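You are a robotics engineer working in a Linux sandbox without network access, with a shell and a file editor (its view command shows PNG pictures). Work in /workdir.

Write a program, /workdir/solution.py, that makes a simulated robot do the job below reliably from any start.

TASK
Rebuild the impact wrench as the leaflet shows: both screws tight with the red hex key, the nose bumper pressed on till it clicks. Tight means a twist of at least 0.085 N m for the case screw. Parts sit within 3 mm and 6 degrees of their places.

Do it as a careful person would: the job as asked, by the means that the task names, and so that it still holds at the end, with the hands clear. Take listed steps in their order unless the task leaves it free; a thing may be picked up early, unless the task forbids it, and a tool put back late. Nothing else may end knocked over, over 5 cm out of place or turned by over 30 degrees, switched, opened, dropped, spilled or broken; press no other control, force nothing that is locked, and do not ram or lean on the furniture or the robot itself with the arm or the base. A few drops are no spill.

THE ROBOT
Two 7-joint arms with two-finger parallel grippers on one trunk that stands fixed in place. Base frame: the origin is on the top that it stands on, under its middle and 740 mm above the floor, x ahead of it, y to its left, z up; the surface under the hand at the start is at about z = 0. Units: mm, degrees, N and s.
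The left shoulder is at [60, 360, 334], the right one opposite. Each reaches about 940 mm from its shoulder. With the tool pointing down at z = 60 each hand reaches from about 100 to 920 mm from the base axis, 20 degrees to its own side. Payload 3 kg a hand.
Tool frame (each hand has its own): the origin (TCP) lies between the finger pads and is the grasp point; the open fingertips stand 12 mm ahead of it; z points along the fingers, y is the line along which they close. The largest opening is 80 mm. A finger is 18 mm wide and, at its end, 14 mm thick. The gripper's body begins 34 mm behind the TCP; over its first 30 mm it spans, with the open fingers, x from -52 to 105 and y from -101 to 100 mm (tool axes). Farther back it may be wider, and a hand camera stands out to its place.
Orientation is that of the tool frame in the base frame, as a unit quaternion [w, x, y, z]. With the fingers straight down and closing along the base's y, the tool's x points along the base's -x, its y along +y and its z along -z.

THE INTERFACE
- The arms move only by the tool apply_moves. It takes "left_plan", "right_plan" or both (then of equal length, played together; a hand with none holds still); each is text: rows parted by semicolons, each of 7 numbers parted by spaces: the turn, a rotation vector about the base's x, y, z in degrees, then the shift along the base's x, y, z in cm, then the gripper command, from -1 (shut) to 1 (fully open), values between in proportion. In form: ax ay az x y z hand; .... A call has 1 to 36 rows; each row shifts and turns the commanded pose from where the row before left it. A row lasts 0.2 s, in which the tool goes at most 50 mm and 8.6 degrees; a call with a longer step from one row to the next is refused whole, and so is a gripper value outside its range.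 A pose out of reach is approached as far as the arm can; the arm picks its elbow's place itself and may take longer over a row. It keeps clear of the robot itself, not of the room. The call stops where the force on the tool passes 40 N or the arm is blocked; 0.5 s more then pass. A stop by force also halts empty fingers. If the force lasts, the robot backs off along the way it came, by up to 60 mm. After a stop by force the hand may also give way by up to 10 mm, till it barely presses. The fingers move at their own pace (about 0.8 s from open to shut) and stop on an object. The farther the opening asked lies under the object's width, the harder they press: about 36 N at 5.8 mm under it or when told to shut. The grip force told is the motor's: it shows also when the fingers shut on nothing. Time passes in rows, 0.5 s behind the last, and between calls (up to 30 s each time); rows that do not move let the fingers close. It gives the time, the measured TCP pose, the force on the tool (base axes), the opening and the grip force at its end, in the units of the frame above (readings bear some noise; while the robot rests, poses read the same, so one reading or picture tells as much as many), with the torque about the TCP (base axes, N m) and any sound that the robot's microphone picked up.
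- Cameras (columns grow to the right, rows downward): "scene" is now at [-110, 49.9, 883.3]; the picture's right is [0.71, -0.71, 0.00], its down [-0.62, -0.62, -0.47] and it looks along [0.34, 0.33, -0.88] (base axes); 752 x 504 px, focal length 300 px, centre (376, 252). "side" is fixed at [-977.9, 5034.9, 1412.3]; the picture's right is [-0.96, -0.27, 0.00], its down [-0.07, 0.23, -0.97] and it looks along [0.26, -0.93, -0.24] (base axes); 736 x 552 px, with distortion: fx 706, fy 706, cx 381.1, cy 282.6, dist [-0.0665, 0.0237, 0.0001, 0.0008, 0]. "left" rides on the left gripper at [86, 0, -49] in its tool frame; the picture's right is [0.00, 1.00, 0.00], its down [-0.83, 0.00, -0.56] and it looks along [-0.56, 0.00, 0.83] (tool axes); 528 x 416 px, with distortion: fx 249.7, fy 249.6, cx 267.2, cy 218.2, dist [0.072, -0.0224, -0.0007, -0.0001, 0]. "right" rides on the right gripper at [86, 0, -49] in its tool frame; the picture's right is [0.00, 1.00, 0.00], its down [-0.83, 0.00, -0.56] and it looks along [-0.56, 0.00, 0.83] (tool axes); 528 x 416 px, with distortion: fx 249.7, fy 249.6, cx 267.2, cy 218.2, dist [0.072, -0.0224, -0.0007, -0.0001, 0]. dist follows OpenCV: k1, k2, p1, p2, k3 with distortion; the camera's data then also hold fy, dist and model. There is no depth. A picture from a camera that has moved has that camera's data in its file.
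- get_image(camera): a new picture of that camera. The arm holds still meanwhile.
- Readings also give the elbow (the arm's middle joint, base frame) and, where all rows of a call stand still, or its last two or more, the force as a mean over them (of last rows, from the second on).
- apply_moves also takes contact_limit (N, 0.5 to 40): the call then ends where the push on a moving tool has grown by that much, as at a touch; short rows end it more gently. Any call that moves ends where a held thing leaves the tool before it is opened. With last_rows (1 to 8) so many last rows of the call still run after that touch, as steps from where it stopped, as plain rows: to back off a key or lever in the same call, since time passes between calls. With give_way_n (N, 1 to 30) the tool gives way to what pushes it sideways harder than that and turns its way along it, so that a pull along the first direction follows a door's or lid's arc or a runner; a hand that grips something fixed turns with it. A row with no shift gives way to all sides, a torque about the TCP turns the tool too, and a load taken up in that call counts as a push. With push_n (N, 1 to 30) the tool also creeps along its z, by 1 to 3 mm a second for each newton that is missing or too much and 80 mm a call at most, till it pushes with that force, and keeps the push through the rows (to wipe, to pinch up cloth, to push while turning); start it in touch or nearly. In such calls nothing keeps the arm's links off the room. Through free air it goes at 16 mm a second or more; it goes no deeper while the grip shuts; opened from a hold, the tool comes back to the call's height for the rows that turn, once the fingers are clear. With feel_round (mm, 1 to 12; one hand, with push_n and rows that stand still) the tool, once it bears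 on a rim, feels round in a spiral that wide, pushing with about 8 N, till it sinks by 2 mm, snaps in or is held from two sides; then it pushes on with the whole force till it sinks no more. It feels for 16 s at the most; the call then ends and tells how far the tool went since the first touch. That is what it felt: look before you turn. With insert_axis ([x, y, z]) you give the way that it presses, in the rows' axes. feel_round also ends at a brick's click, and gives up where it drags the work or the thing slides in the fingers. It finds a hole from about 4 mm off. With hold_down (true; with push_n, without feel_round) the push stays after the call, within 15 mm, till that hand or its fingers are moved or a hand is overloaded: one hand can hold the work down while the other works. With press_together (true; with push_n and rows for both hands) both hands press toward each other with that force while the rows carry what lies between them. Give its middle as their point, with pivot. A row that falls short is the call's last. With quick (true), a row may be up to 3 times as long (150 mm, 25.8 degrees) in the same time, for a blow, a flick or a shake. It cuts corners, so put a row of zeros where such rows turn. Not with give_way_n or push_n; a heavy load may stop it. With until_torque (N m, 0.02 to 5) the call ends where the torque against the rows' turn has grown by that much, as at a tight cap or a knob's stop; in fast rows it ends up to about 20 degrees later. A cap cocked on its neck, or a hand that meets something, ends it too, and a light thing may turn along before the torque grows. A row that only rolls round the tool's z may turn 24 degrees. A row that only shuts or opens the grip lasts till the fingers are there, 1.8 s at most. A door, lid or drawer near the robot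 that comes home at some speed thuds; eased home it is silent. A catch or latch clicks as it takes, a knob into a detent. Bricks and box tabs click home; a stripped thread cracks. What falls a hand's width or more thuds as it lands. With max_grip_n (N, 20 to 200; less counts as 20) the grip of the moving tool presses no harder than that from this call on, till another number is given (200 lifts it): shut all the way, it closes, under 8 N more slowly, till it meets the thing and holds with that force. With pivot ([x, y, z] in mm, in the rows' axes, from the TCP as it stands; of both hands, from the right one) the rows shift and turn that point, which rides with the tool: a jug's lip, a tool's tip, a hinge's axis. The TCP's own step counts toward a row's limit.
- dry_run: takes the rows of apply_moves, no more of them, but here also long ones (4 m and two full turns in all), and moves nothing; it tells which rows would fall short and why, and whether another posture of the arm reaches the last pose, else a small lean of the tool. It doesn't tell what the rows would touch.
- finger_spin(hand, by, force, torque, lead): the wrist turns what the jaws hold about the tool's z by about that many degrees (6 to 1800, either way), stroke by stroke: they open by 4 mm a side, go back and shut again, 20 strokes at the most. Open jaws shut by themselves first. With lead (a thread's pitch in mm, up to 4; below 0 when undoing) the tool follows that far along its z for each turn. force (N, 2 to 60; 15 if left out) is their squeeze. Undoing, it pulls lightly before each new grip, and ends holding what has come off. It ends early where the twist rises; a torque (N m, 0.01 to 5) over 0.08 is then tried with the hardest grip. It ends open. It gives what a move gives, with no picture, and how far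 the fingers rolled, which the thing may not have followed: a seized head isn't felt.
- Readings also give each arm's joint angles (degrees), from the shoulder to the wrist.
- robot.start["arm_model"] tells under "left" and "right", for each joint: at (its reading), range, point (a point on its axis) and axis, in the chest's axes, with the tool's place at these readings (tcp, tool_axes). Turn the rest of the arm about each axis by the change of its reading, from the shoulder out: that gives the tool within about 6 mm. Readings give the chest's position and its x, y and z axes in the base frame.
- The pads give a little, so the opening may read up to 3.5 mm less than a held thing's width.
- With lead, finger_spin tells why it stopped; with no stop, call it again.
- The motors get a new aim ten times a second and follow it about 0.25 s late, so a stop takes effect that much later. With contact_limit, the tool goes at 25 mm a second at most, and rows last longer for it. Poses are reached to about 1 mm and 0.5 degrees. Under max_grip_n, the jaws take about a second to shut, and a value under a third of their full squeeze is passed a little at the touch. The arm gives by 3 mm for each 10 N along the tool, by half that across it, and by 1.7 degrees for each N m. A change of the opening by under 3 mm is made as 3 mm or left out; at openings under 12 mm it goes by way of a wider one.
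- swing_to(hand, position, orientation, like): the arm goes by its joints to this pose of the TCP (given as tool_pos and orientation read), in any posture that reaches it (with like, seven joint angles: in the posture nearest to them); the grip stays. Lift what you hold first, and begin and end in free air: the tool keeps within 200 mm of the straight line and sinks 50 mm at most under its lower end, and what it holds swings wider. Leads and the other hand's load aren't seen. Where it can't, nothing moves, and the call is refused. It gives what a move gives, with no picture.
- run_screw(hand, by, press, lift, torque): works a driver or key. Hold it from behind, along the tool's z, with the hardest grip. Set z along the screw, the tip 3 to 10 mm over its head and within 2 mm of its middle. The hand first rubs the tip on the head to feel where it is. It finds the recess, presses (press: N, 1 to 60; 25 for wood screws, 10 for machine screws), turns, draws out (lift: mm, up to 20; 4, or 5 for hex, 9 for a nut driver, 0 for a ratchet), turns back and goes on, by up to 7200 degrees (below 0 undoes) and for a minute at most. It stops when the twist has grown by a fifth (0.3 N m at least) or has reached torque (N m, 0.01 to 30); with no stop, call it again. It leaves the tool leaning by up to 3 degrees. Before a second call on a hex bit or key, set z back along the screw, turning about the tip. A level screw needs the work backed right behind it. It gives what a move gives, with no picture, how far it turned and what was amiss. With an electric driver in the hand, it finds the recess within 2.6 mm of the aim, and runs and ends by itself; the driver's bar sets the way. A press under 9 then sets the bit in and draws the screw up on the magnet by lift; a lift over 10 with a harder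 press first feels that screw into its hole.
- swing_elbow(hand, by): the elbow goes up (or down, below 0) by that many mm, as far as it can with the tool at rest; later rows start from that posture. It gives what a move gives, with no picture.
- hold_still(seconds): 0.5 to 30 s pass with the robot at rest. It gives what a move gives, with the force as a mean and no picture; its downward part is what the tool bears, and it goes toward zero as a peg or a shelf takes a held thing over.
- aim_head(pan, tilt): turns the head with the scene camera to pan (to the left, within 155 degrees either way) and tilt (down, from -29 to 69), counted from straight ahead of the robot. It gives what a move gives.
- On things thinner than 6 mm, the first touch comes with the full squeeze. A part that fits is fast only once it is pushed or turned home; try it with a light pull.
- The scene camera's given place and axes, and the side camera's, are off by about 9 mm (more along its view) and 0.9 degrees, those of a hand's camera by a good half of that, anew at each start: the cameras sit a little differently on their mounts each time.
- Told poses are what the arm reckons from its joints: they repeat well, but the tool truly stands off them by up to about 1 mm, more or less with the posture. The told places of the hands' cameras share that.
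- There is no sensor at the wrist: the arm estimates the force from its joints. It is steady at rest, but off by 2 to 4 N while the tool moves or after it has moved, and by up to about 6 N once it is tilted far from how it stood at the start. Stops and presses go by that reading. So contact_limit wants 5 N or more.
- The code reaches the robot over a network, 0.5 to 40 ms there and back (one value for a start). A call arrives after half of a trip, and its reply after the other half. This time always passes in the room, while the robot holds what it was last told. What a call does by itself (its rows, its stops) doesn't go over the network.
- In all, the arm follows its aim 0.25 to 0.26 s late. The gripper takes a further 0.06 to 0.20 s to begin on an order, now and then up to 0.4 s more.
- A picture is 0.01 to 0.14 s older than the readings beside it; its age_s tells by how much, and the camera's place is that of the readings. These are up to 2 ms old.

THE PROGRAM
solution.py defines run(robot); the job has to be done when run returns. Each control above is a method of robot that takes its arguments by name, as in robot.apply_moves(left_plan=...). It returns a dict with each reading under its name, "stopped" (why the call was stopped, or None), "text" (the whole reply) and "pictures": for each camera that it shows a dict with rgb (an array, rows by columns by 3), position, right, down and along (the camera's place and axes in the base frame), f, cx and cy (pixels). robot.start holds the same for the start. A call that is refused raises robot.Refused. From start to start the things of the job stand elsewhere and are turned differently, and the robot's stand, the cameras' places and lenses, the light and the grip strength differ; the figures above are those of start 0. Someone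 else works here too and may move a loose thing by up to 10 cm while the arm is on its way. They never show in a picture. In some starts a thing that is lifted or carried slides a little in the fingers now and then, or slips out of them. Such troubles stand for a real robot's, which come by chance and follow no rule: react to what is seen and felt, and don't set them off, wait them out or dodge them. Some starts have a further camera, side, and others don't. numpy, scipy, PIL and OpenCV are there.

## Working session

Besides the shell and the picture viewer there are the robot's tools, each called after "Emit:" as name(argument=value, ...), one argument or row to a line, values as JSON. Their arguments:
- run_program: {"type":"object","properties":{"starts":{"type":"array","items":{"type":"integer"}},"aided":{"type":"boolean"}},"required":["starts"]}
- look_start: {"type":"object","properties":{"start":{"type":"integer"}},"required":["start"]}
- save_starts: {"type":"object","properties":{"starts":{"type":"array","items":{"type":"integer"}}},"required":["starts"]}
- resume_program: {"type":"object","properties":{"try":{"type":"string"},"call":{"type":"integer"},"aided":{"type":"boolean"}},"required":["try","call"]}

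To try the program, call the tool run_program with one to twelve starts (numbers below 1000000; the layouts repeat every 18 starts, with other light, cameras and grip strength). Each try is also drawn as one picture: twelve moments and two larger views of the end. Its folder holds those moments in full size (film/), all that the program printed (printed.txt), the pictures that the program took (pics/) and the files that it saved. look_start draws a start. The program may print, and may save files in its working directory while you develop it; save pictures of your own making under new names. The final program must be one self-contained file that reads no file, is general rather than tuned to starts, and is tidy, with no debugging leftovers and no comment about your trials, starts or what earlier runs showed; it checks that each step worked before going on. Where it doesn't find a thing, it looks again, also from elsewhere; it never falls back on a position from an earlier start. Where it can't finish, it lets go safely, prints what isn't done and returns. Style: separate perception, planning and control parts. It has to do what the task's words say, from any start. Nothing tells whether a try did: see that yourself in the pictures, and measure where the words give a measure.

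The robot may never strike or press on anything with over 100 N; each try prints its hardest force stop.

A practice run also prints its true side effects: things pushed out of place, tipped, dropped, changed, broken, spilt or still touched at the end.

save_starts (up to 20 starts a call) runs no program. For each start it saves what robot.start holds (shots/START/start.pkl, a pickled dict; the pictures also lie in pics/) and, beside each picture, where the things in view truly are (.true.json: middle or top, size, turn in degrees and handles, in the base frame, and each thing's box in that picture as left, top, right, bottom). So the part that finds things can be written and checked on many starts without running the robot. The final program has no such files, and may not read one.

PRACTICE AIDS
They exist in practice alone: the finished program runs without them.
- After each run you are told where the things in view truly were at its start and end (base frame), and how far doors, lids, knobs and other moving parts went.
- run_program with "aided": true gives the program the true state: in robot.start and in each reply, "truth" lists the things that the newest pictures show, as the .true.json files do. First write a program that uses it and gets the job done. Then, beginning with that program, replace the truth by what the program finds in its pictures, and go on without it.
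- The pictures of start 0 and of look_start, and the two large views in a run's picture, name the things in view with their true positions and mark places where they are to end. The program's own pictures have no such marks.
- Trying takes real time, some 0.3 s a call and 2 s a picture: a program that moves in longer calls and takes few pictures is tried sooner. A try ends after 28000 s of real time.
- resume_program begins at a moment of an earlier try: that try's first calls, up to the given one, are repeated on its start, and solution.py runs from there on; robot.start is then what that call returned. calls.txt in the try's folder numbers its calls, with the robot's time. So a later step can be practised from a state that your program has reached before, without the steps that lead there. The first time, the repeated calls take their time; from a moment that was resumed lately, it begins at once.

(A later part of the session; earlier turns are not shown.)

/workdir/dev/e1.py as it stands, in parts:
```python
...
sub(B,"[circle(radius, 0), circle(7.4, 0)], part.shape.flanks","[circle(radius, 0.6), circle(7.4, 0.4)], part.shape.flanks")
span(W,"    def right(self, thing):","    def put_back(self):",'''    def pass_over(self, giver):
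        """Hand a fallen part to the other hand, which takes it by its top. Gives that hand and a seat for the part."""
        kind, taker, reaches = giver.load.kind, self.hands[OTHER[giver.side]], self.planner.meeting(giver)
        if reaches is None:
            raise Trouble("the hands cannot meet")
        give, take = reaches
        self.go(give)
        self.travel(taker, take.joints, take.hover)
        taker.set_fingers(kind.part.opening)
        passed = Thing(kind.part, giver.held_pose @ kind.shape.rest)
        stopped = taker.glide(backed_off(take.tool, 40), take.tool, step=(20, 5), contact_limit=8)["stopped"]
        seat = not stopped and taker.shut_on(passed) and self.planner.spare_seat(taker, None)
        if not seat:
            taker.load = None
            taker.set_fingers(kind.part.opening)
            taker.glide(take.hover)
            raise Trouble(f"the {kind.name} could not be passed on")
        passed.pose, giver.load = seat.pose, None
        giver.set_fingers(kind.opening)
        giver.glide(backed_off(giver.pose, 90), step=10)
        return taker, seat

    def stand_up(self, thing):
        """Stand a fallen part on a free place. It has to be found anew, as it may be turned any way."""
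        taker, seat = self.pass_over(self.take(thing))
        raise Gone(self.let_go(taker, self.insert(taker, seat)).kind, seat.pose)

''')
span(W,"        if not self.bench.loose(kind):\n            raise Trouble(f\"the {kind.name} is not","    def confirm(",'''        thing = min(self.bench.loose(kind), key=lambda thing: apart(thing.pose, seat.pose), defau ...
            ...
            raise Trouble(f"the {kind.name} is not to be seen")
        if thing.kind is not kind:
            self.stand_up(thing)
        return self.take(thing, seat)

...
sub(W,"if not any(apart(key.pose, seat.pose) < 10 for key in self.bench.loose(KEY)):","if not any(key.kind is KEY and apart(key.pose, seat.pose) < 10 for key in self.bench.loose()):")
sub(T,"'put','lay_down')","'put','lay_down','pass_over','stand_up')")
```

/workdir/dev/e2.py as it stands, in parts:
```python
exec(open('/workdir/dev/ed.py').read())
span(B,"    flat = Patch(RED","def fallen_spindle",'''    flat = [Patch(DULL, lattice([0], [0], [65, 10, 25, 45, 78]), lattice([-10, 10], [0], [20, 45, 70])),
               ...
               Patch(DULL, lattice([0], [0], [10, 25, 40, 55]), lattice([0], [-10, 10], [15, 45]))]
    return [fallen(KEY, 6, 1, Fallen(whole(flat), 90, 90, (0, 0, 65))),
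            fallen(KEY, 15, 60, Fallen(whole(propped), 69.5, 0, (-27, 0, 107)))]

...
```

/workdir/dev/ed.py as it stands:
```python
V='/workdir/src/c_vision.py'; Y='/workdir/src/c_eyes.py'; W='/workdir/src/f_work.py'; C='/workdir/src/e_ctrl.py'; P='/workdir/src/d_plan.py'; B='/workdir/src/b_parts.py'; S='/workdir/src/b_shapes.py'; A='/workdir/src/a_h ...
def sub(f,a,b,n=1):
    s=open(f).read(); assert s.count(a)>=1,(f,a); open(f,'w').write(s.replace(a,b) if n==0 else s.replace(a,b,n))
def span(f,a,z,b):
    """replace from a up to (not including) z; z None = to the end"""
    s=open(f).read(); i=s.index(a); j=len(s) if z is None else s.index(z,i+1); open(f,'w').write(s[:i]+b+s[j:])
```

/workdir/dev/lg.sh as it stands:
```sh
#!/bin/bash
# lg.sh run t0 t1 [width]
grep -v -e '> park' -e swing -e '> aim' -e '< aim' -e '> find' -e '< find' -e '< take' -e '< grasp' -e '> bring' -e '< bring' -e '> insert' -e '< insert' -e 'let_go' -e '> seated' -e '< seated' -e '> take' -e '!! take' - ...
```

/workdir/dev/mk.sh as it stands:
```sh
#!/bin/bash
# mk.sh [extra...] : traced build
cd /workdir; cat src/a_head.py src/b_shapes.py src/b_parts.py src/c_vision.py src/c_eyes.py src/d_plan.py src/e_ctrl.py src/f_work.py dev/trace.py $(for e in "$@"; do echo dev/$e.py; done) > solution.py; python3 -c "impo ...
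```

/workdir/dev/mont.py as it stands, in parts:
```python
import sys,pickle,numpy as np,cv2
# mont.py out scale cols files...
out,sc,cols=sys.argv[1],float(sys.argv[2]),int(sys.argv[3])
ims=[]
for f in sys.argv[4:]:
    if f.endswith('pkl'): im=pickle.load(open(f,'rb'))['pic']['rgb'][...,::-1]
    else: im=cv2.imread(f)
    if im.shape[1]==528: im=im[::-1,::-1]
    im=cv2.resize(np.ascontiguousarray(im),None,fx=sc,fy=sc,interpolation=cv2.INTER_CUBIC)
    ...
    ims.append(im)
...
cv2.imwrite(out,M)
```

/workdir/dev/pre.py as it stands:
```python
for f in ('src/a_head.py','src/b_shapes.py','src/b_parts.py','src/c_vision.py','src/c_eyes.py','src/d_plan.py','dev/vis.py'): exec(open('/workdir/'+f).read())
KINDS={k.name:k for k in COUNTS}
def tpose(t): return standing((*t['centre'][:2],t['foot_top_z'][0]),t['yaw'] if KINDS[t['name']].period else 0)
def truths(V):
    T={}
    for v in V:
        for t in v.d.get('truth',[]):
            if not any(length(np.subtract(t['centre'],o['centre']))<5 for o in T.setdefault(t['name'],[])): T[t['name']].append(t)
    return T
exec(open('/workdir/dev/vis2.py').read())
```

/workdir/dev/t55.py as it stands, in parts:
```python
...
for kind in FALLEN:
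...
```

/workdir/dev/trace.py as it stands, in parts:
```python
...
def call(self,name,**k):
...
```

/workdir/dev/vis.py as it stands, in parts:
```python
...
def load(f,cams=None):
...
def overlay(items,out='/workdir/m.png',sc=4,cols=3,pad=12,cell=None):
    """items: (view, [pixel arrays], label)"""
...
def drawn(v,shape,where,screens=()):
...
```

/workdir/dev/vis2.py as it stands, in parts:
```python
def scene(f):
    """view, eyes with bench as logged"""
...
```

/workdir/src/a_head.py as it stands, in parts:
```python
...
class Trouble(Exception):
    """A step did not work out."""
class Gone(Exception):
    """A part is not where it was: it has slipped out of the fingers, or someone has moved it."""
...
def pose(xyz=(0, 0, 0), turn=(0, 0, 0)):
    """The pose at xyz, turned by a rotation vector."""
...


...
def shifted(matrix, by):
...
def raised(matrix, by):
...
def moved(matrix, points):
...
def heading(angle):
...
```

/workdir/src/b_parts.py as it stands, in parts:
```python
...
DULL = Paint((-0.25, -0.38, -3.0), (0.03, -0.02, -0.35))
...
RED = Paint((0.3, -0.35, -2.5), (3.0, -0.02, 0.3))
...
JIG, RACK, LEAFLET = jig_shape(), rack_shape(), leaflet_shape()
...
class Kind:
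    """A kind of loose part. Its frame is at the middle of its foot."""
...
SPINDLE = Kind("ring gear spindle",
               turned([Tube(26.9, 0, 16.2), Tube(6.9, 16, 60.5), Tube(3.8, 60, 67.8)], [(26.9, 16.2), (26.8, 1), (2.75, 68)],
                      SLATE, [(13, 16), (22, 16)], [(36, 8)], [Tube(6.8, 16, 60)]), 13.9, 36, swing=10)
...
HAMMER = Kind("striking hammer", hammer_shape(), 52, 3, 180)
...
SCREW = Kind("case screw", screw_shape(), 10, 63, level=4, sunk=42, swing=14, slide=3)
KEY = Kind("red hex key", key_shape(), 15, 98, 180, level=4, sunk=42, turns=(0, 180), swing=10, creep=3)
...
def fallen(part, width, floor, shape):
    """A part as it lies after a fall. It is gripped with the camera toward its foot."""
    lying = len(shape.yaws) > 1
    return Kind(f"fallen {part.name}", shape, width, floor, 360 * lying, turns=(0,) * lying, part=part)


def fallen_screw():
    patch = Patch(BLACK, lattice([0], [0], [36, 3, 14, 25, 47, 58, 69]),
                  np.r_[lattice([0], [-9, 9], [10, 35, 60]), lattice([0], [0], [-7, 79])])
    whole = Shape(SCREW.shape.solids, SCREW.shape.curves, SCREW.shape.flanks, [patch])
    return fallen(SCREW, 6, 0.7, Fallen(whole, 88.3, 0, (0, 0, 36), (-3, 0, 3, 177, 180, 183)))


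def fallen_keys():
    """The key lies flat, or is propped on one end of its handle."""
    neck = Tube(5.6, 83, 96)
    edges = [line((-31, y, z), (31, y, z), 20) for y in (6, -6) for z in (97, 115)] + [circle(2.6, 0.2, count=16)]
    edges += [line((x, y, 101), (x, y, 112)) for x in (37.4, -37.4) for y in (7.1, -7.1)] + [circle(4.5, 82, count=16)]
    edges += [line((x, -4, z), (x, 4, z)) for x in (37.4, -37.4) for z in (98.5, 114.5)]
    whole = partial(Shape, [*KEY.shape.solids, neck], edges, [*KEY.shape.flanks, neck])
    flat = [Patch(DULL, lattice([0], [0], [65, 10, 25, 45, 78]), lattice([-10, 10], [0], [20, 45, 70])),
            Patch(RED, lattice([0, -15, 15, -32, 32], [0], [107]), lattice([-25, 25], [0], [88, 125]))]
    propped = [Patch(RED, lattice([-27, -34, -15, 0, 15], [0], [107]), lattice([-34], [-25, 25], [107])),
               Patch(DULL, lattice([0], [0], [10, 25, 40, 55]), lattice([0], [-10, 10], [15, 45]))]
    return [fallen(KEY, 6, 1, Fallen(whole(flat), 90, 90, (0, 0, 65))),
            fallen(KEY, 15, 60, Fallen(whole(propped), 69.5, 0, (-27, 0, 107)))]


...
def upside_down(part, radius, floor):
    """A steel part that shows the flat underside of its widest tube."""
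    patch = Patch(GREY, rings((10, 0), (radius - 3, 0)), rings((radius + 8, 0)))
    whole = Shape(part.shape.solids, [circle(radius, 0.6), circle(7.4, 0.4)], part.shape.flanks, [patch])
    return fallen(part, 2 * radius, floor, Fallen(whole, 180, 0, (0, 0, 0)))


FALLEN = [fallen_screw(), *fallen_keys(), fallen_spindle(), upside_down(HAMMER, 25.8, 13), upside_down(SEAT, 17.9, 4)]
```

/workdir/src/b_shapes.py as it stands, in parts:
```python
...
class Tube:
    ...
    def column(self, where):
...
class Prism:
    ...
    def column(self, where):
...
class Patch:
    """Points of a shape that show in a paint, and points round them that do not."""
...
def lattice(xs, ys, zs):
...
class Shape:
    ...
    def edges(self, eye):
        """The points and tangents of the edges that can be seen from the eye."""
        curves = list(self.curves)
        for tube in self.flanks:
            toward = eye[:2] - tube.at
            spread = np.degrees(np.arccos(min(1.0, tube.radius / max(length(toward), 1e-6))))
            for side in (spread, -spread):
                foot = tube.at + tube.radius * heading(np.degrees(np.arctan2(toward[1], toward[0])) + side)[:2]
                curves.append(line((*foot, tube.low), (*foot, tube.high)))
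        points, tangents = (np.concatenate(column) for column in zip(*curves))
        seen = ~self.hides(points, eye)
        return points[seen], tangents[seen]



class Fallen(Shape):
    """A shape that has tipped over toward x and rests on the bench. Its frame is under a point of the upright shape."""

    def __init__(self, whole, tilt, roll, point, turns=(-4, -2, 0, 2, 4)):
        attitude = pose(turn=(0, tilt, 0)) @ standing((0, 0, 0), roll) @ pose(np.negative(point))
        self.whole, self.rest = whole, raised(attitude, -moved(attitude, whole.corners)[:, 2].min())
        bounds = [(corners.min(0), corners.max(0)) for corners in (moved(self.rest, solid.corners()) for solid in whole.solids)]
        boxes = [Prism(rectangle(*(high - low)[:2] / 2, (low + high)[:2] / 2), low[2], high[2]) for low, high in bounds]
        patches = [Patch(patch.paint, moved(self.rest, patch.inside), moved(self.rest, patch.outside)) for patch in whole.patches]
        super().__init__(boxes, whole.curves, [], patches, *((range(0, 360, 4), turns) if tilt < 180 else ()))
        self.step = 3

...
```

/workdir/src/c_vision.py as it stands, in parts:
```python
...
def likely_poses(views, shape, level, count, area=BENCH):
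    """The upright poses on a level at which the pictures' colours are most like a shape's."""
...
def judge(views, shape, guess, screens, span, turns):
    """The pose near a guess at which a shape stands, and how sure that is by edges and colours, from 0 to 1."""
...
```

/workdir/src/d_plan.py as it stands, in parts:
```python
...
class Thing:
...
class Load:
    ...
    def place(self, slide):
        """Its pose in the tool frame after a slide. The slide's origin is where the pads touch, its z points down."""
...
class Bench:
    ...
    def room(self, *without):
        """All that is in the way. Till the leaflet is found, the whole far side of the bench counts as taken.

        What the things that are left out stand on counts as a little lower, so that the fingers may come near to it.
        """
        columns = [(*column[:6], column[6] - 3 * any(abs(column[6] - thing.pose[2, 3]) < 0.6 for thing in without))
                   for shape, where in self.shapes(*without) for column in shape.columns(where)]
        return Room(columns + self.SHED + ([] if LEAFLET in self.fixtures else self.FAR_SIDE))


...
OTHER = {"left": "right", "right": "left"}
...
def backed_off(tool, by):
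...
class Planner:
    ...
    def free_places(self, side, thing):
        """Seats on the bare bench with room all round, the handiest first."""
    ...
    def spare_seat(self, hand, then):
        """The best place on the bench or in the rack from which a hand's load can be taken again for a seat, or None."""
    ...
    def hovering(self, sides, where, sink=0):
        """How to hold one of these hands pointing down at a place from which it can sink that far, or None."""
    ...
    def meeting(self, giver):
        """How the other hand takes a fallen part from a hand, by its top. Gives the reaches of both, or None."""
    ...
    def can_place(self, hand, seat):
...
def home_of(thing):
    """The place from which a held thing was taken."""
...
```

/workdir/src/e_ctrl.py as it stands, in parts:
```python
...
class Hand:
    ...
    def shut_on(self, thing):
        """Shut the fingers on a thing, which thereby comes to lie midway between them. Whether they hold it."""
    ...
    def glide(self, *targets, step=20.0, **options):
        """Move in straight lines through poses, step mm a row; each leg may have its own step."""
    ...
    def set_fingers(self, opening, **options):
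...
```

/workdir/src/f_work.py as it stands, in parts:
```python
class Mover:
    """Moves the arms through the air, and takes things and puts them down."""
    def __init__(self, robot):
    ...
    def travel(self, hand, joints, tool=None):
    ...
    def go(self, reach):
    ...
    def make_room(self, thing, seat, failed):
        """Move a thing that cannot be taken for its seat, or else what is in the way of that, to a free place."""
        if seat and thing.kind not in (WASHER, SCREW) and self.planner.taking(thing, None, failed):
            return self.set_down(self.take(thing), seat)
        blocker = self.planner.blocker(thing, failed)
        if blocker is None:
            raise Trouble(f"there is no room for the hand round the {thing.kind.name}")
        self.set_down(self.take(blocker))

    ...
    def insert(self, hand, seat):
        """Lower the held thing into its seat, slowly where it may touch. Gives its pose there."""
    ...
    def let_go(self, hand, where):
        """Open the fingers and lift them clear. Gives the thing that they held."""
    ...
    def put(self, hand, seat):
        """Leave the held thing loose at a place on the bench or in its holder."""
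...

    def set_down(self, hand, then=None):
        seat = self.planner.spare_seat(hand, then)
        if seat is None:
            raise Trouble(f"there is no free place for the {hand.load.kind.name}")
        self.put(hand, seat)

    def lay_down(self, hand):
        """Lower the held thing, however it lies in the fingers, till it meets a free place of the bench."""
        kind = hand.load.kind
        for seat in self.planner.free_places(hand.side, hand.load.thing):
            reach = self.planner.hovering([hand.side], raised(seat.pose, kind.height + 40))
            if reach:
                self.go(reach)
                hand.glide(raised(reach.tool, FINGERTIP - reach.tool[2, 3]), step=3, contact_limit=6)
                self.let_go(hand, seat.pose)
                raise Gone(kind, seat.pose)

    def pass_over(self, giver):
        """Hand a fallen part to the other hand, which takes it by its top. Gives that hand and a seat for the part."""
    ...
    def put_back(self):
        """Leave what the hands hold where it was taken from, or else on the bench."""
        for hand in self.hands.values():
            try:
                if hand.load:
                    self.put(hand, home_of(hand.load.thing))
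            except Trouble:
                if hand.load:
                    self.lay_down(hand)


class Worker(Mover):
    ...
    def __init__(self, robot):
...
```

View /workdir/runs/036_start56/film.png

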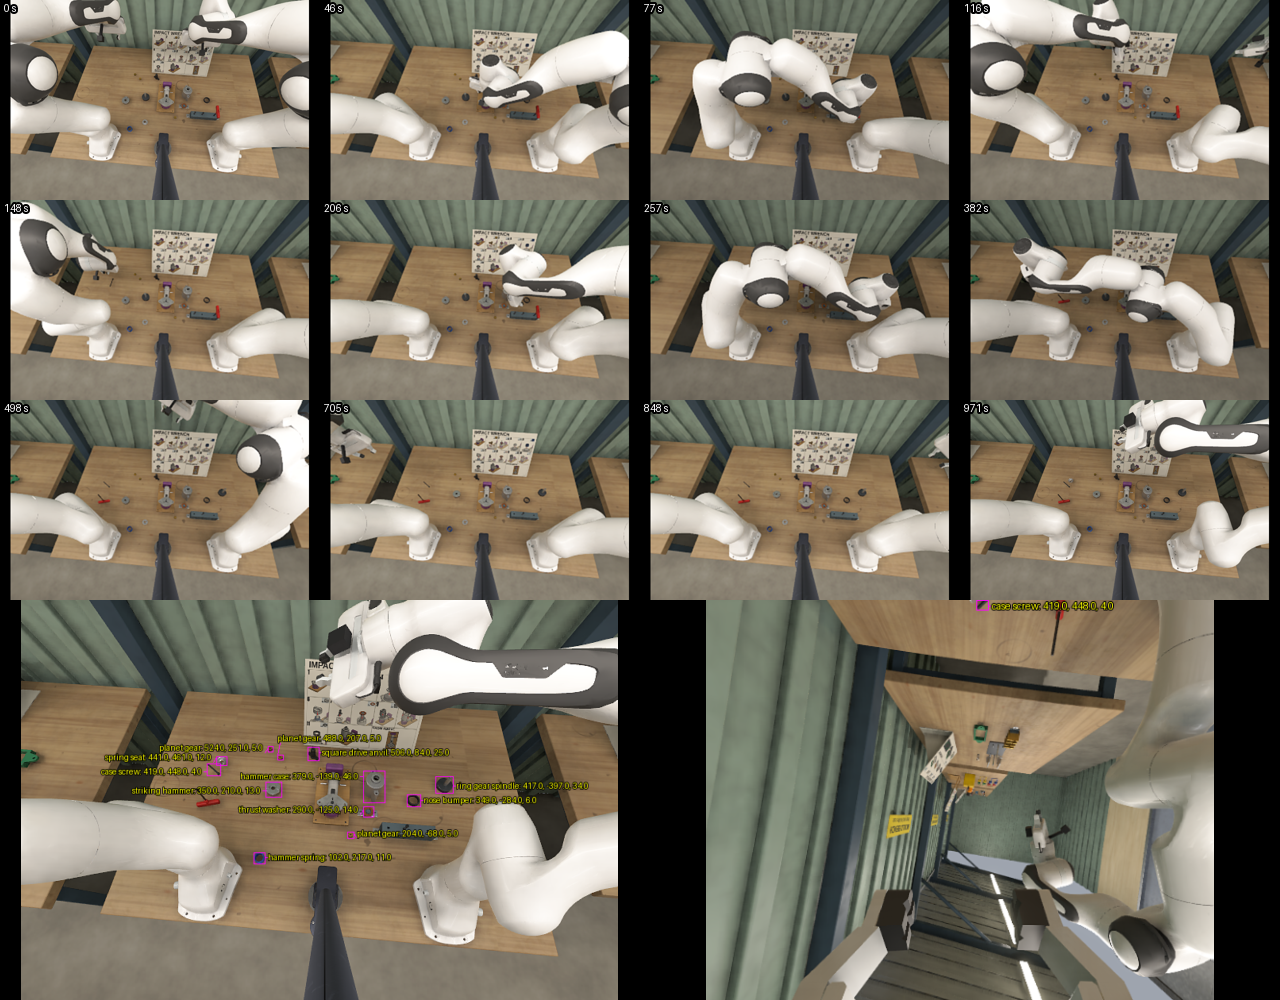

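```bash
cd /workdir && sed -n '166,176p' runs/036_start56/log.txt | cut -c1-250; grep -n "STOCK" runs/036_start56/log.txt | sed -n '15,30p' | cut -c1-140; cat > dev/t56.py <<'E'
exec(open('/workdir/dev/pre.py').read())
KINDS.update({k.name:k for k in FALLEN})
items=[]
for f in ('0181','0183','0209'):
    v,E,H=scene('/workdir/runs/036_start56/'+f+'*')
    print([(t['centre'],t['yaw'],t['tilt']) for t in v.d['truth'] if t['name']==KEY.name])
    for k in (1,2):
        kind=FALLEN[k]
        R=sorted([judge([v],kind.shape,g,[],5,kind.shape.turns) for g in likely_poses([v],kind.shape,0,4)],key=lambda r:-r[1])
        if R: print(f,k,moved(R[0][0]@kind.shape.rest,(0,0,57.2)).round(),round(R[0][1],2)); items.append((v,drawn(v,kind.shape,R[0][0]),f))
overlay(items,cell=260,cols=6)
E
python3 dev/t56.py
```

```text
 171.3      #110 apply r <479.6 0.2 299.5 y90.0 t70.1> F [ 1.  -0.4 -1.1] gap 8.6   
 172.9      #111 apply l <479.8 40.7 297.5 y-90.0 t18.3> F [-1.6 -1.  -1.8] gap 22.1   
 175.4      #112 apply l <480.0 69.0 382.8 y-90.0 t18.3> F [-2.3 -0.5 -1.2] gap 22.1   
 175.4    < pass_over [right seat<223.1 -234.0 4.0 y90.2 t0.0>]
 175.4    > insert right seat<223.1 -234.0 4.0 y90.2 t0.0>
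 175.4      > bring right seat<223.1 -234.0 4.0 y90.2 t0.0>
 177.2        #113 swing l <539.2 570.5 439.9 y-37.6 t21.2> F [-1.1  0.6 -2.2] gap 22.1  dq1 
 179.2        #114 swing l <125.5 901.5 411.3 y17.3 t20.6> F [-1.4 -1.2 -1. ] gap 22.1  dq1 
 181.1        #115 swing r <463.5 -103.0 570.1 y103.3 t78.0> F [ 1.1  0.4 -1.2] gap 8.6  dq1 
 183.5        #116 swing r <368.8 -41.2 513.3 y-145.5 t70.5> F [ 0.2  0.  -0.5] gap 8.6  dq2 
 183.5        #117 swing_to REFUSED it found no way there; nothing moved
84:  97.9    STOCK + screw<435.6 415.4 -0.0 y-6.1 t0.0> 
205: 206.3    STOCK + screw<225.7 -236.1 4.0 y0.0 t0.0> err[ 0.7 -0.1 -0.1] yaw-0 tilt2
235: 242.8    STOCK + screw<417.0 449.3 -0.0 y-127.1 t0.0> 
318: 432.3    STOCK + spindle<416.7 -395.7 0.0 y-0.0 t0.0> err[-0.3  1.3 -0.1] yaw0 tilt0
402: 630.5    STOCK + hammer<349.0 210.6 -0.0 y0.0 t0.0> 
493: 822.2    STOCK + hammer<348.8 210.7 -0.0 y-90.4 t0.0> 
[]
0181 1 [422. 459.   7.] 0.12
0181 2 [287. 406.  23.] 0.25
[]
0183 1 [423. 455.   7.] 0.13
0183 2 [290. 442.  23.] 0.16
[]
0209 1 [194. 658.   7.] 0.17
0209 2 [278. 448.  23.] 0.19
```

View /workdir/m.png

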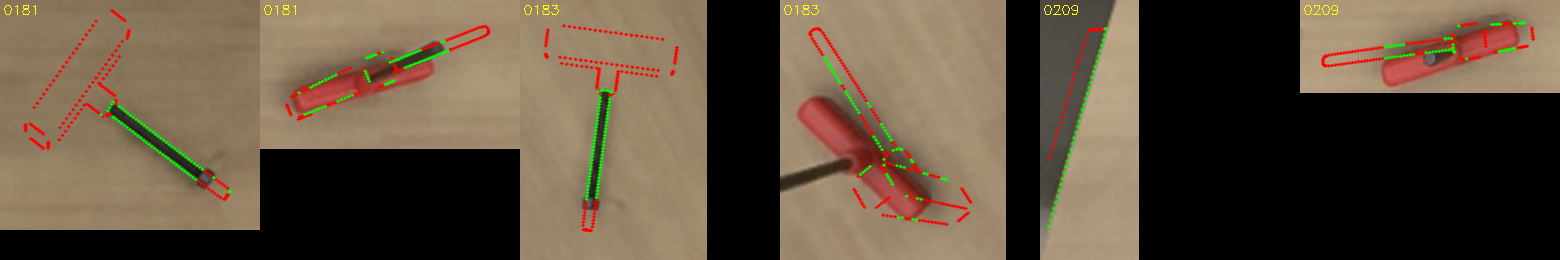

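```bash
cd /workdir && cat dev/slips.py | head -20; python3 dev/slips.py 2>&1 | tail -30 | cut -c1-170
```

```text
import glob,re,sys,pickle,os
n=0
for r in sorted(glob.glob('/workdir/runs/*')):
    if os.path.basename(r)[:3]<sys.argv[1] or not os.path.exists(r+'/log.txt'): continue
    L=open(r+'/log.txt').read().split('\n'); n+=1
    for i,l in enumerate(L):
        if 'left the tool' in l or (re.search(r'gap (0|1)\.\d ',l) and any('Gone' in x for x in L[i+1:i+4])):
            g=[x for x in L[i+1:i+6] if 'Gone' in x]
            if not g: continue
            kind=re.search(r"Gone\('the (.*?) does",g[0])[1]; c=int(re.search(r'#(\d+)',l)[1]); out=None
            for f in sorted(glob.glob(r+'/0*.pkl')):
                if int(os.path.basename(f)[:4])>c:
                    T=[(t['centre'],t['tilt']) for t in pickle.load(open(f,'rb')).get('truth',[]) if t['name']==kind]
                    if T: out=T; break
            m=re.search(r'#\d+ (\w+) \w <(\S+) (\S+) (\S+)',l)
            print(os.path.basename(r)[:3],r[-2:],kind.split()[-1],m[1],m[2],m[3],m[4],'->',out)
print(n)
Traceback (most recent call last):
  File "/workdir/dev/slips.py", line 4, in <module>
    if os.path.basename(r)[:3]<sys.argv[1] or not os.path.exists(r+'/log.txt'): continue
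                               ~~~~~~~~^^^
IndexError: list index out of range
```

```bash
cd /workdir && python3 dev/slips.py 000 2>&1 | tail -30 | cut -c1-170
```

```text
026 36 hammer apply 267.9 277.0 134.8 -> [([261.0, 255.0, 13.0], 0)]
028 46 hammer swing 328.4 -122.1 207.3 -> [([383.0, -345.0, 13.0], 180)]
028 49 gear swing 241.1 62.3 184.5 -> [([237.0, 67.0, 5.0], 0), ([299.0, -100.0, 75.0], 0), ([278.0, -88.0, 75.0], 0)]
029 44 case apply 406.2 -295.0 178.2 -> [([389.0, -292.0, 46.0], 0)]
029 44 key apply 224.7 -211.1 160.9 -> [([223.0, -210.0, 62.0], 2)]
029 46 anvil apply 300.5 139.7 91.8 -> [([302.0, 139.0, 25.0], 0)]
030 46 anvil apply 302.3 137.0 111.3 -> [([301.0, 138.0, 25.0], 0)]
030 46 anvil apply 300.4 138.2 146.0 -> [([302.0, 137.0, 25.0], 0)]
031 55 spindle apply 253.1 34.2 152.8 -> [([248.0, 12.0, 34.0], 0)]
031 55 anvil swing 390.4 56.1 178.9 -> [([400.0, 72.0, 25.0], 0)]
033 57 hammer swing 107.5 74.9 194.9 -> [([105.0, 71.0, 13.0], 0)]
033 59 bumper swing 300.7 54.7 200.4 -> [([415.0, 87.0, 6.0], 180)]
61
```

```bash
cd /workdir && cat > dev/e3.py <<'E'
exec(open('/workdir/dev/ed.py').read())
sub(S,"def __init__(self, whole, tilt, roll, point, turns=(-4, -2, 0, 2, 4)):","def __init__(self, whole, tilt, roll, point, yaws=range(0, 360, 4), turns=(-4, -2, 0, 2, 4)):")
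sub(S,"[], patches, *((range(0, 360, 4), turns) if tilt < 180 else ()))","[], patches, yaws, turns)")
sub(S,"        return points[seen], tangents[seen]\n\n\n\n","        return points[seen], tangents[seen]\n\n\n")
sub(B,"(0, 0, 36), (-3, 0, 3, 177, 180, 183))","(0, 0, 36), turns=(-3, 0, 3, 177, 180, 183))")
sub(B,"Fallen(whole, 180, 0, (0, 0, 0)))","Fallen(whole, 180, 0, (0, 0, 0), (0,), (0,)))")
sub(B,'"""The key lies flat, or is propped on one end of its handle."""','"""The key lies flat, is propped on one end of its handle, or stands on its handle."""')
sub(B,'''    return [fallen(KEY, 6, 1, Fallen(whole(flat), 90, 90, (0, 0, 65))),
            fallen(KEY, 15, 60, Fallen(whole(propped), 69.5, 0, (-27, 0, 107)))]''',
'''    headlong = [Patch(RED, np.r_[lattice([0], [5], [100]), lattice([-33, -20, 20, 33], [0], [101])],
                      lattice([-25, 25], [-17, 17], [105])),
                Patch(DULL, lattice([0], [0], [10, 25, 40]), lattice([0], [0], [-20]))]
    return [fallen(KEY, 6, 1, Fallen(whole(flat), 90, 90, (0, 0, 65))),
            fallen(KEY, 15, 60, Fallen(whole(propped), 69.5, 0, (-27, 0, 107))),
            fallen(KEY, 6, 80, Fallen(whole(headlong), 180, 90, (0, 0, 0)))]''')
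sub(B,'''    lying = len(shape.yaws) > 1
    return Kind(f"fallen {part.name}", shape, width, floor, 360 * lying, turns=(0,) * lying, part=part)''',
'''    if len(shape.yaws) == 1:
        return Kind(f"fallen {part.name}", shape, width, floor, part=part)
    return Kind(f"fallen {part.name}", shape, width, floor, 360, turns=(0,), part=part)''')
sub(P,'''        columns = [(*column[:6], column[6] - 3 * any(abs(column[6] - thing.pose[2, 3]) < 0.6 for thing in without))
''','''        feet = [thing.pose[2, 3] for thing in without if thing in self.things]
        columns = [(*column[:6], column[6] - 3 * any(abs(column[6] - foot) < 0.6 for foot in feet))
''')
span(W,"    def pass_over(self, giver):","    def put_back(self):",'''    def pass_over(self, giver):
        """Hand a fallen part to the other hand, which takes it by its top. Gives that hand."""
        kind, taker, reaches = giver.load.kind, self.hands[OTHER[giver.side]], self.planner.meeting(giver)
        if reaches is None:
            raise Trouble("the hands cannot meet")
        give, take = reaches
        self.go(give)
        self.travel(taker, take.joints, take.hover)
        taker.set_fingers(kind.part.opening)
        passed = Thing(kind.part, giver.held_pose @ kind.shape.rest)
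        stopped = taker.glide(backed_off(take.tool, 40), take.tool, step=(20, 5), contact_limit=8)["stopped"]
        if stopped or not taker.shut_on(passed):
            taker.glide(take.hover)
            raise Trouble(f"the {kind.name} could not be passed on")
        passed.pose, giver.load = None, None
        giver.set_fingers(kind.opening)
        giver.glide(backed_off(giver.pose, 90), step=10)
        return taker

    def take_fallen(self, thing, seat):
        """Get a fallen part upright into a hand. If its turn is unknown, or its seat out of reach, stand it on a free place."""
        hand = self.pass_over(self.take(thing))
        if (thing.kind.period or not thing.kind.part.period) and self.planner.can_place(hand, seat):
            return hand
        stood = self.let_go(hand, self.insert(hand, self.spare_seat(hand, seat)))
        raise Gone(stood.kind, stood.pose)

''')
span(W,"    def set_down(self, hand, then=None):","    def lay_down",'''    def spare_seat(self, hand, then=None):
        seat = self.planner.spare_seat(hand, then)
        if seat is None:
            raise Trouble(f"there is no free place for the {hand.load.kind.name}")
        return seat

    def set_down(self, hand, then):
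        self.put(hand, self.spare_seat(hand, then))

''')
sub(W,"self.set_down(self.take(blocker))","self.set_down(self.take(blocker), None)")
sub(W,"self.put(hand, home_of(hand.load.thing))","self.put(hand, self.spare_seat(hand) if hand.load.thing.pose is None else home_of(hand.load.thing))")
sub(W,'''        if thing.kind is not kind:
            self.stand_up(thing)
        return self.take(thing, seat)''','''        return self.take(thing, seat) if thing.kind is kind else self.take_fallen(thing, seat)''')
sub(T,"'stand_up'","'take_fallen'")
E
python3 dev/e3.py; sed -i 's/for k in (1,2):/for k in (2,3):/' dev/t56.py; python3 dev/t56.py; python3 dev/t55.py | sed -n 7,8p
```

```text
[]
0181 2 [287. 406.  23.] 0.25
0181 3 [277. 428.  57.] 0.39
[]
0183 2 [290. 442.  23.] 0.16
0183 3 [274. 427.  57.] 0.37
[]
0209 2 [278. 448.  23.] 0.19
0209 3 [276. 427.  57.] 0.3
fallen red hex key left 0.4s gap 64.0 cost 21 25 [ 0. -1. -0.] [0. 1. 0.] [480.   0. 300.]
fallen red hex key right 0.4s gap 64.0 cost 31 25 [-0.  1.  0.] [ 0. -1.  0.] [480.   0. 300.]
```

View /workdir/m.png

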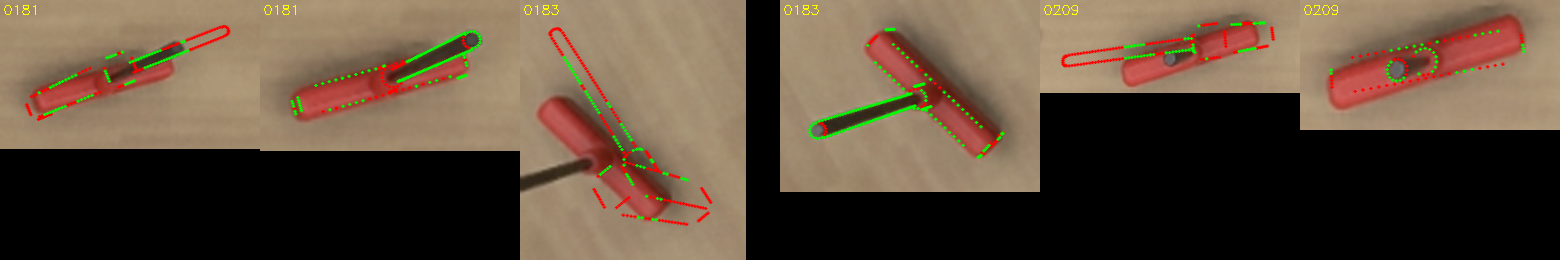

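```bash
cd /workdir && cat > dev/e3.py <<'E'
exec(open('/workdir/dev/ed.py').read())
span(B,"    headlong = [","    return [fallen(KEY",'''    headlong = [Patch(RED, np.r_[lattice([0], [5], [100]), lattice([-33, -20, 20, 33], [-3, 3], [101])],
                      lattice([-32, 32], [-14, 14], [105]))]
''')
sub(B,"Fallen(whole(headlong), 180, 90, (0, 0, 0))","Fallen(whole(headlong), 180, 90, (0, 0, 0), turns=range(-8, 9, 2))")
E
python3 dev/e3.py; python3 dev/t56.py | grep ' 3 '
cat > dev/x_slip.py <<'E'

# development: open the fingers on the way to the seat, once for each listed kind
_todo=[SPINDLE,HAMMER,SCREW,KEY,KEY]
_bring=Mover.bring
def bring(self,hand,seat):
    k=hand.load.kind
    if k in _todo and hand.load.thing.pose is not None and seat.base is not RACK:
        _todo.remove(k); rng=np.random.default_rng(STATE['n'])
        for s in self.planner.free_places(hand.side,hand.load.thing):
            reach=self.planner.hovering([hand.side],raised(s.pose,k.floor+12+120))
            if reach: break
        self.go(reach); d=heading(rng.uniform(0,360))
        hand.glide(hand.pose@pose(turn=(0,rng.uniform(25,45),0))); hand.glide(shifted(hand.pose,-50*d)); hand.load=None
        rows='; '.join('0 0 0 %.2f %.2f 0 %.2f'%(2.5*d[0],2.5*d[1],np.clip((k.width+6)/40-1,-1,1)) for _ in range(5))
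        self.link.call('apply_moves',**{hand.side+'_plan':rows}); hand.opening=k.width+6
        raise Gone(k,hand.pose)
    return _bring(self,hand,seat)
Mover.bring=bring
E
bash dev/mk.sh x_slip
```

```text
0181 3 [277. 428.  57.] 0.55
0183 3 [274. 427.  57.] 0.75
0209 3 [275. 427.  57.] 0.51
```

Emit:
run_program(
  starts=[63,65],
  aided=true,
)

```text
start 63: the program crashed; ended at 423 s after 268 calls; force stops 0; side effects: wrench hammer is still touched; picture: runs/037_start63/film.png
truly, at the start (base frame, mm): planet gear middle [403.0, 47.0, 5.0], turned -4.0 degrees; planet gear middle [372.0, 221.0, 5.0], turned -35.0 degrees; planet gear middle [491.0, 53.0, 5.0], turned 37.0 degrees; ring gear spindle middle [149.0, -251.0, 34.0], turned -38.0 degrees; spring seat middle [166.0, 53.0, 6.0], turned 146.0 degrees; hammer spring middle [83.0, 73.0, 11.0], turned -110.0 degrees; striking hammer middle [262.0, 212.0, 13.0], turned -115.0 degrees; square drive anvil middle [158.0, 281.0, 25.0], turned 173.0 degrees; thrust washer middle [290.0, -225.0, 14.0], turned -90.0 degrees; hammer case middle [166.0, -116.0, 46.0], turned -122.0 degrees; case screw middle [225.0, -285.0, 40.0], turned -90.0 degrees; case screw middle [225.0, -335.0, 40.0], turned -90.0 degrees; nose bumper middle [412.0, -257.0, 6.0], turned 42.0 degrees; leaflet middle [663.0, -81.0, 133.0], turned -95.0 degrees; red hex key middle [225.0, -410.0, 62.0], turned 0.0 degrees
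truly, at the end (base frame, mm): planet gear middle [299.0, -100.0, 75.0], turned -48.0 degrees; ring gear spindle middle [285.0, -100.0, 104.0], turned 47.0 degrees; spring seat middle [285.0, -100.0, 93.0], turned 102.0 degrees; hammer spring middle [284.0, -100.0, 101.0], turned -139.0 degrees; striking hammer middle [290.0, 90.0, 137.0], turned 107.0 degrees; square drive anvil middle [158.0, 281.0, 25.0], turned 173.0 degrees; thrust washer middle [290.0, -225.0, 14.0], turned -90.0 degrees; hammer case middle [166.0, -116.0, 46.0], turned -122.0 degrees; case screw middle [225.0, -285.0, 40.0], turned -90.0 degrees; case screw middle [225.0, -335.0, 40.0], turned -90.0 degrees; nose bumper middle [412.0, -257.0, 6.0], turned 42.0 degrees; cross plate middle [235.0, 1044.0, 29.0], turned -90.0 degrees; cross plate middle [235.0, 1088.0, 29.0], turned -90.0 degrees; cross plate middle [235.0, 1132.0, 29.0], turned -90.0 degrees; cross plate middle [235.0, 1176.0, 29.0], turned -90.0 degrees; leaflet middle [663.0, -81.0, 133.0], turned -95.0 degrees
tion.py", line 2208, in run
    worker.persist(steps[0][1])
    ~~~~~~~~~~~~~~^^^^^^^^^^^^^
  File "solution.py", line 2181, in persist
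    return step()
  File "solution.py", line 2236, in g
    try: r=f(self,*a,**k)
           ~^^^^^^^^^^^^^
  File "solution.py", line 2118, in fit
    hand = self.fetch(kind, seat)
  File "solution.py", line 2084, in fetch
    return self.take(thing, seat) if thing.kind is kind else self.take_fallen(thing, seat)
                                                             ~~~~~~~~~~~~~~~~^^^^^^^^^^^^^
  File "solution.py", line 2236, in g
    try: r=f(self,*a,**k)
           ~^^^^^^^^^^^^^
  File "solution.py", line 1993, in take_fallen
    stood = self.let_go(hand, self.insert(hand, self.spare_seat(hand, seat)))
                              ~~~~~~~~~~~^^^^^^^^^^^^^^^^^^^^^^^^^^^^^^^^^^^
  File "solution.py", line 2236, in g
    try: r=f(self,*a,**k)
           ~^^^^^^^^^^^^^
  File "solution.py", line 1918, in insert
    mouth = target = self.line_up(hand, seat)
                     ~~~~~~~~~~~~^^^^^^^^^^^^
  File "solution.py", line 2279, in g
    r=f(*a,**k); after(r,*a,**k); return r
  File "solution.py", line 1885, in line_up
    target = self.eyes.aim(hand, goal, seat.landmark)
  File "solution.py", line 2236, in g
    try: r=f(self,*a,**k)
           ~^^^^^^^^^^^^^
  File "solution.py", line 967, in aim
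    view = self.look(hand)
  File "solution.py", line 2279, in g
    r=f(*a,**k); after(r,*a,**k); return r
  File "solution.py", line 820, in look
    picture = self.link.call("get_image", camera=hand.side)["pictures"][hand.side]
              ~~~~~~~~~~~~~~^^^^^^^^^^^^^^^^^^^^^^^^^^^^^^^
  File "solution.py", line 2251, in call
    d={a:b for a,b in R.items() if a not in('pictures',)}; d['pic']=r['pictures'][k['camera']]; d['cam']=k['camera']; d.update(STATE.get('extra',lambda:{})())
                                                                                                                               ~~~~~~~~~~~~~~~~~~~~~~~~~~~~^^
  File "solution.py", line 2299, in <lambda>
    STATE['extra']=lambda:dict(things=[(t.kind.name,t.pose.copy(),t.fitted) for t in w.bench.things],held={s:(h.load.kind.name,h.load.grip.copy(),h.load.thing.pose.copy()) for s,h in w.hands.items() if h.load},
                                                                                                                                                  ^^^^^^^^^^^^^^^^^^^^^^
AttributeError: 'NoneType' object has no attribute 'copy'

start 65: the program ran to its end; ended at 191 s after 96 calls; force stops 0; side effects: none; picture: runs/037_start65/film.png
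truly, at the start (base frame, mm): planet gear middle [179.0, 88.0, 5.0], turned -167.0 degrees; planet gear middle [374.0, 429.0, 5.0], turned 151.0 degrees; planet gear middle [419.0, 537.0, 5.0], turned -86.0 degrees; ring gear spindle middle [234.0, 499.0, 34.0], turned 161.0 degrees; spring seat middle [541.0, 425.0, 6.0], turned -71.0 degrees; hammer spring middle [442.0, 413.0, 11.0], turned -170.0 degrees; striking hammer middle [236.0, 314.0, 13.0], turned 144.0 degrees; square drive anvil middle [317.0, 337.0, 25.0], turned 120.0 degrees; thrust washer middle [290.0, 75.0, 14.0], turned -90.0 degrees; hammer case middle [373.0, -26.0, 46.0], turned -123.0 degrees; case screw middle [225.0, 15.0, 40.0], turned -90.0 degrees; case screw middle [225.0, -35.0, 40.0], turned -90.0 degrees; nose bumper middle [137.0, -58.0, 6.0], turned -41.0 degrees; leaflet middle [599.0, 152.0, 133.0], turned -88.0 degrees; red hex key middle [225.0, -110.0, 62.0], turned 0.0 degrees
truly, at the end (base frame, mm): planet gear middle [298.0, 200.0, 75.0], turned -121.0 degrees; planet gear middle [500.0, 13.0, 9.0], turned 109.0 degrees; planet gear middle [419.0, 537.0, 5.0], turned -86.0 degrees; ring gear spindle middle [234.0, 499.0, 34.0], turned 161.0 degrees; spring seat middle [541.0, 425.0, 6.0], turned -71.0 degrees; hammer spring middle [442.0, 413.0, 11.0], turned -170.0 degrees; striking hammer middle [236.0, 314.0, 13.0], turned 144.0 degrees; square drive anvil middle [317.0, 337.0, 25.0], turned 120.0 degrees; thrust washer middle [290.0, 75.0, 14.0], turned -90.0 degrees; hammer case middle [373.0, -26.0, 46.0], turned -123.0 degrees; case screw middle [225.0, 15.0, 40.0], turned -90.0 degrees; case screw middle [225.0, -35.0, 40.0], turned -90.0 degrees; nose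 bumper middle [137.0, -58.0, 6.0], turned -41.0 degrees; leaflet middle [599.0, 152.0, 133.0], turned -88.0 degrees; red hex key middle [225.0, -110.0, 62.0], turned 0.0 degrees
t165 #90 Gone the planet gear does not stay where it is meant to be
t171 #94 Trouble there is no room for the hand round the planet gear
t171 #94 Trouble there is no room for the hand round the planet gear
t171 #94 Trouble there is no room for the hand round the planet gear
t171 #94 Trouble there is no room for the hand round the planet gear
t171 #94 Trouble there is no room for the hand round the planet gear
t171 #94 Trouble there is no room for the hand round the planet gear
t171 #94 Trouble there is no room for the hand round the planet gear
t171 #94 Trouble there is no room for the hand round the planet gear
Stopped because there is no room for the hand round the planet gear. Not done: fit a planet gear; fit a planet gear; fit a ring gear spindle; fit a spring seat; fit a hammer spring; fit a striking hammer; fit a square drive anvil; fit a thrust washer; fit a hammer case; fit a case screw; fit a case screw; tighten a case screw; tighten a case screw; put the key back; press the nose bumper on.
```

```bash
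cd /workdir && sed -i 's/h.load.thing.pose.copy())/copy(h.load.thing.pose))/' dev/trace.py; bash dev/lg.sh 037_start65 150 172 200 | head -24; ls runs/037_start65/*.pkl | tail -2; python3 dev/mont.py m.png 1.4 2 $(ls runs/037_start65/*.pkl | tail -2)
```

```text
151 #81 l <373.6 429.8 13.6 y-149.9 t0.2> F [-0.5 0.3 -2.1] gap 32 {cl: 8} 
152 #82 l <373.6 429.8 13.6 y-150.3 t0.2> F [-0.1 0.6 -1.5] gap 16 
153 #83 l <373.7 430.1 18.4 y-150.3 t0.1> F [0.3 0.2 -2.9] gap 16 
155 #85 l <373.9 429.8 133.9 y-150.3 t0> F [0.7 0.1 -2.1] gap 16 
164 #90 l <435.5 76.3 177.7 y158.4 t32.2> F [1.2 1.1 -0.8] gap 24 
164 !! bring Gone('the planet gear does not stay where it is meant to be')
164 !! insert Gone('the planet gear does not stay where it is meant to be')
164 > search <435.5 76.3 177.7 y158.4 t32.2>
171 #93 l <457.2 38.3 250.4 y-60 t34.2> F [-0.3 -1.1 -1.6] gap 80 
171 STOCK + gear<503.2 13.7 0 y0 t0> err[3.2 0.7 -4.1] yaw0 tilt90
171 > fit planet gear seat<-6.7 11.7 0 y0 t0>
171 > make_room gear<503.2 13.7 0 y0 t0> seat<278 211.8 70 y0.6 t0> []
171 !! make_room Trouble('there is no room for the hand round the planet gear')
171 > fit planet gear seat<-6.7 11.7 0 y0 t0>
171 > make_room gear<503.2 13.7 0 y0 t0> seat<278 211.8 70 y0.6 t0> []
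171 !! make_room Trouble('there is no room for the hand round the planet gear')
171 > fit planet gear seat<-6.7 11.7 0 y0 t0>
171 > make_room gear<503.2 13.7 0 y0 t0> seat<278 211.8 70 y0.6 t0> []
171 !! make_room Trouble('there is no room for the hand round the planet gear')
171 > fit planet gear seat<-6.7 11.7 0 y0 t0>
171 > make_room gear<503.2 13.7 0 y0 t0> seat<278 211.8 70 y0.6 t0> []
171 !! make_room Trouble('there is no room for the hand round the planet gear')
171 > fit planet gear seat<-6.7 11.7 0 y0 t0>
171 > make_room gear<503.2 13.7 0 y0 t0> seat<278 211.8 70 y0.6 t0> []
runs/037_start65/0079_find_gear.pkl
runs/037_start65/0094_search.pkl
```

View /workdir/m.png

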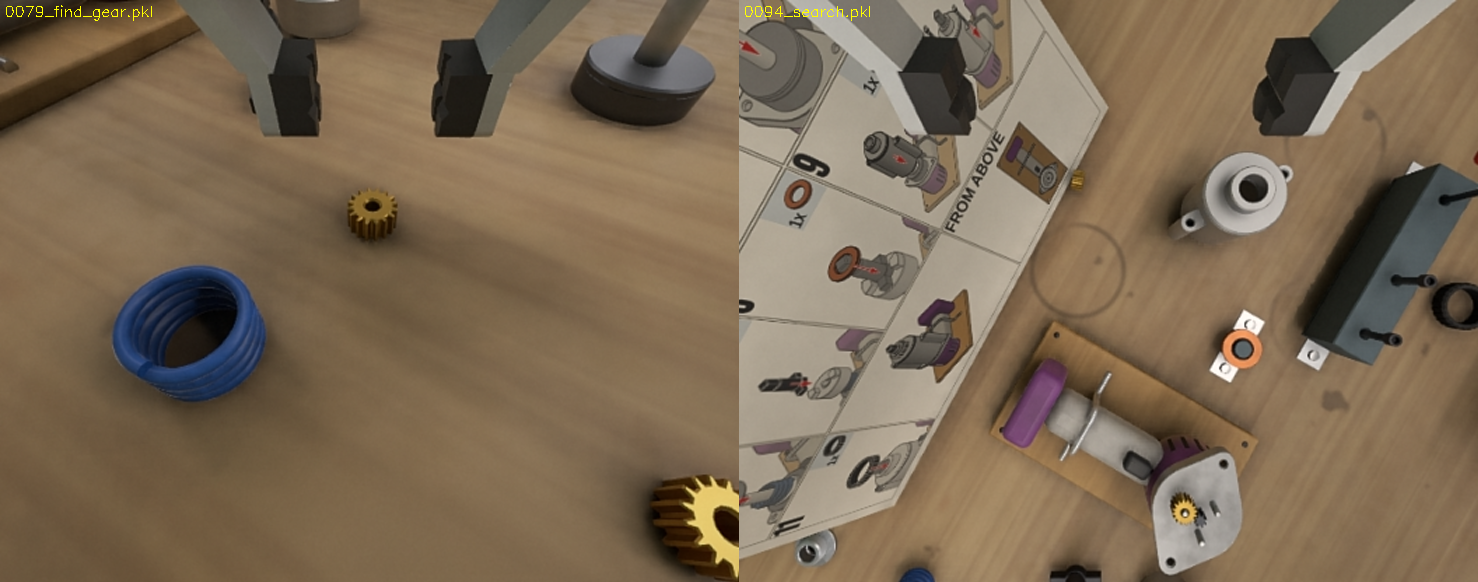

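```bash
cd /workdir && sed -n '/    def clearance/,/^        def free/p' src/d_plan.py
```

```text
    def clearance(self, joints, room, other, load=(), with_hand=True):
        """The smallest gap round the arm in each posture. The robot guards itself, so its gaps count for more."""
        centres, radii, owners = self.spheres(joints, load)
        moving = (owners > 0) & (with_hand | (owners < 6))
        to_room = np.minimum(room.distance(centres[:, moving], 110), centres[:, moving, 2]) - radii[moving]
        outer, inner = owners >= 5, owners == 0
        own = length(centres[:, outer, None] - centres[:, None, inner]) - radii[outer, None] - radii[inner]
        fixed = np.r_[self.MAST, other + (0, 0, 0, 7)]
        others = length(centres[:, owners > 0, None] - fixed[:, :3]) - radii[owners > 0, None] - fixed[:, 3]
        pedestals = self.PEDESTALS.distance(centres[:, moving], 110) - radii[moving]
        to_robot = np.minimum.reduce([own.min((1, 2)), others.min((1, 2)), pedestals.min(1)])
        return np.minimum(to_room.min(1), to_robot + 12)

    def awkwardness(self, joints):
        """Zero for an arm that lies in one upright plane with its joints far from their ends."""
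        joints = np.atleast_2d(joints)
        swivel = np.abs(joints[:, 2]) + np.abs(joints[:, 4])
        stretched = np.maximum(0, 60 - joints[:, 3])
        return 0.15 * swivel + 1.5 * np.maximum(0, 12 - self.kinematics.margin(joints)) + 0.6 * stretched

    def posture_for(self, tools, room, other, now):
        """The cost and the posture from which the arm best slides through these poses in turn, or None."""
        options = self.kinematics.postures(tools[0])
        for joints in self.barred:
            options = options[np.abs(options - joints)[:, :6].max(1) > 12]
        if not len(options):
            return None
        costs = self.awkwardness(options) + 0.05 * np.abs(options - now).max(1)
        order = np.argsort(costs)[:70]
        gaps = self.clearance(options[order], room, other, with_hand=False)
        order = order[np.argsort(costs[order] + np.maximum(0, 40 - gaps))][:np.count_nonzero(gaps > 12)]
        best = None
        for index in order[np.unique(np.geomspace(1, len(order), 5).astype(int)) - 1] if len(order) else []:
            if best and costs[index] > best[0] - 3:
                break
            way = [options[index]]
            for tool in tools[1:]:
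                way.append(self.kinematics.follow(way[-1], tool))
                if way[-1] is None:
                    break
            else:
                gap = self.clearance(np.array(way), room, other, with_hand=False).min()
                strain = self.awkwardness(np.array(way))
                cost = costs[index] + strain.max() - strain[0] + max(0, 40 - gap) + 3 * max(0, 22 - gap)
                if gap > 12 and (best is None or cost < best[0]):
                    best = (cost, way[0])
        return best

    def way(self, start, end, rooms, other, load=(), attempts=300):
        """Postures to go through, joint by joint in straight lines, from one posture to another, or None."""
        ends = [self.clearance(np.array([start, end]), room, other, load) for room in rooms]

        def free(*stops):
```

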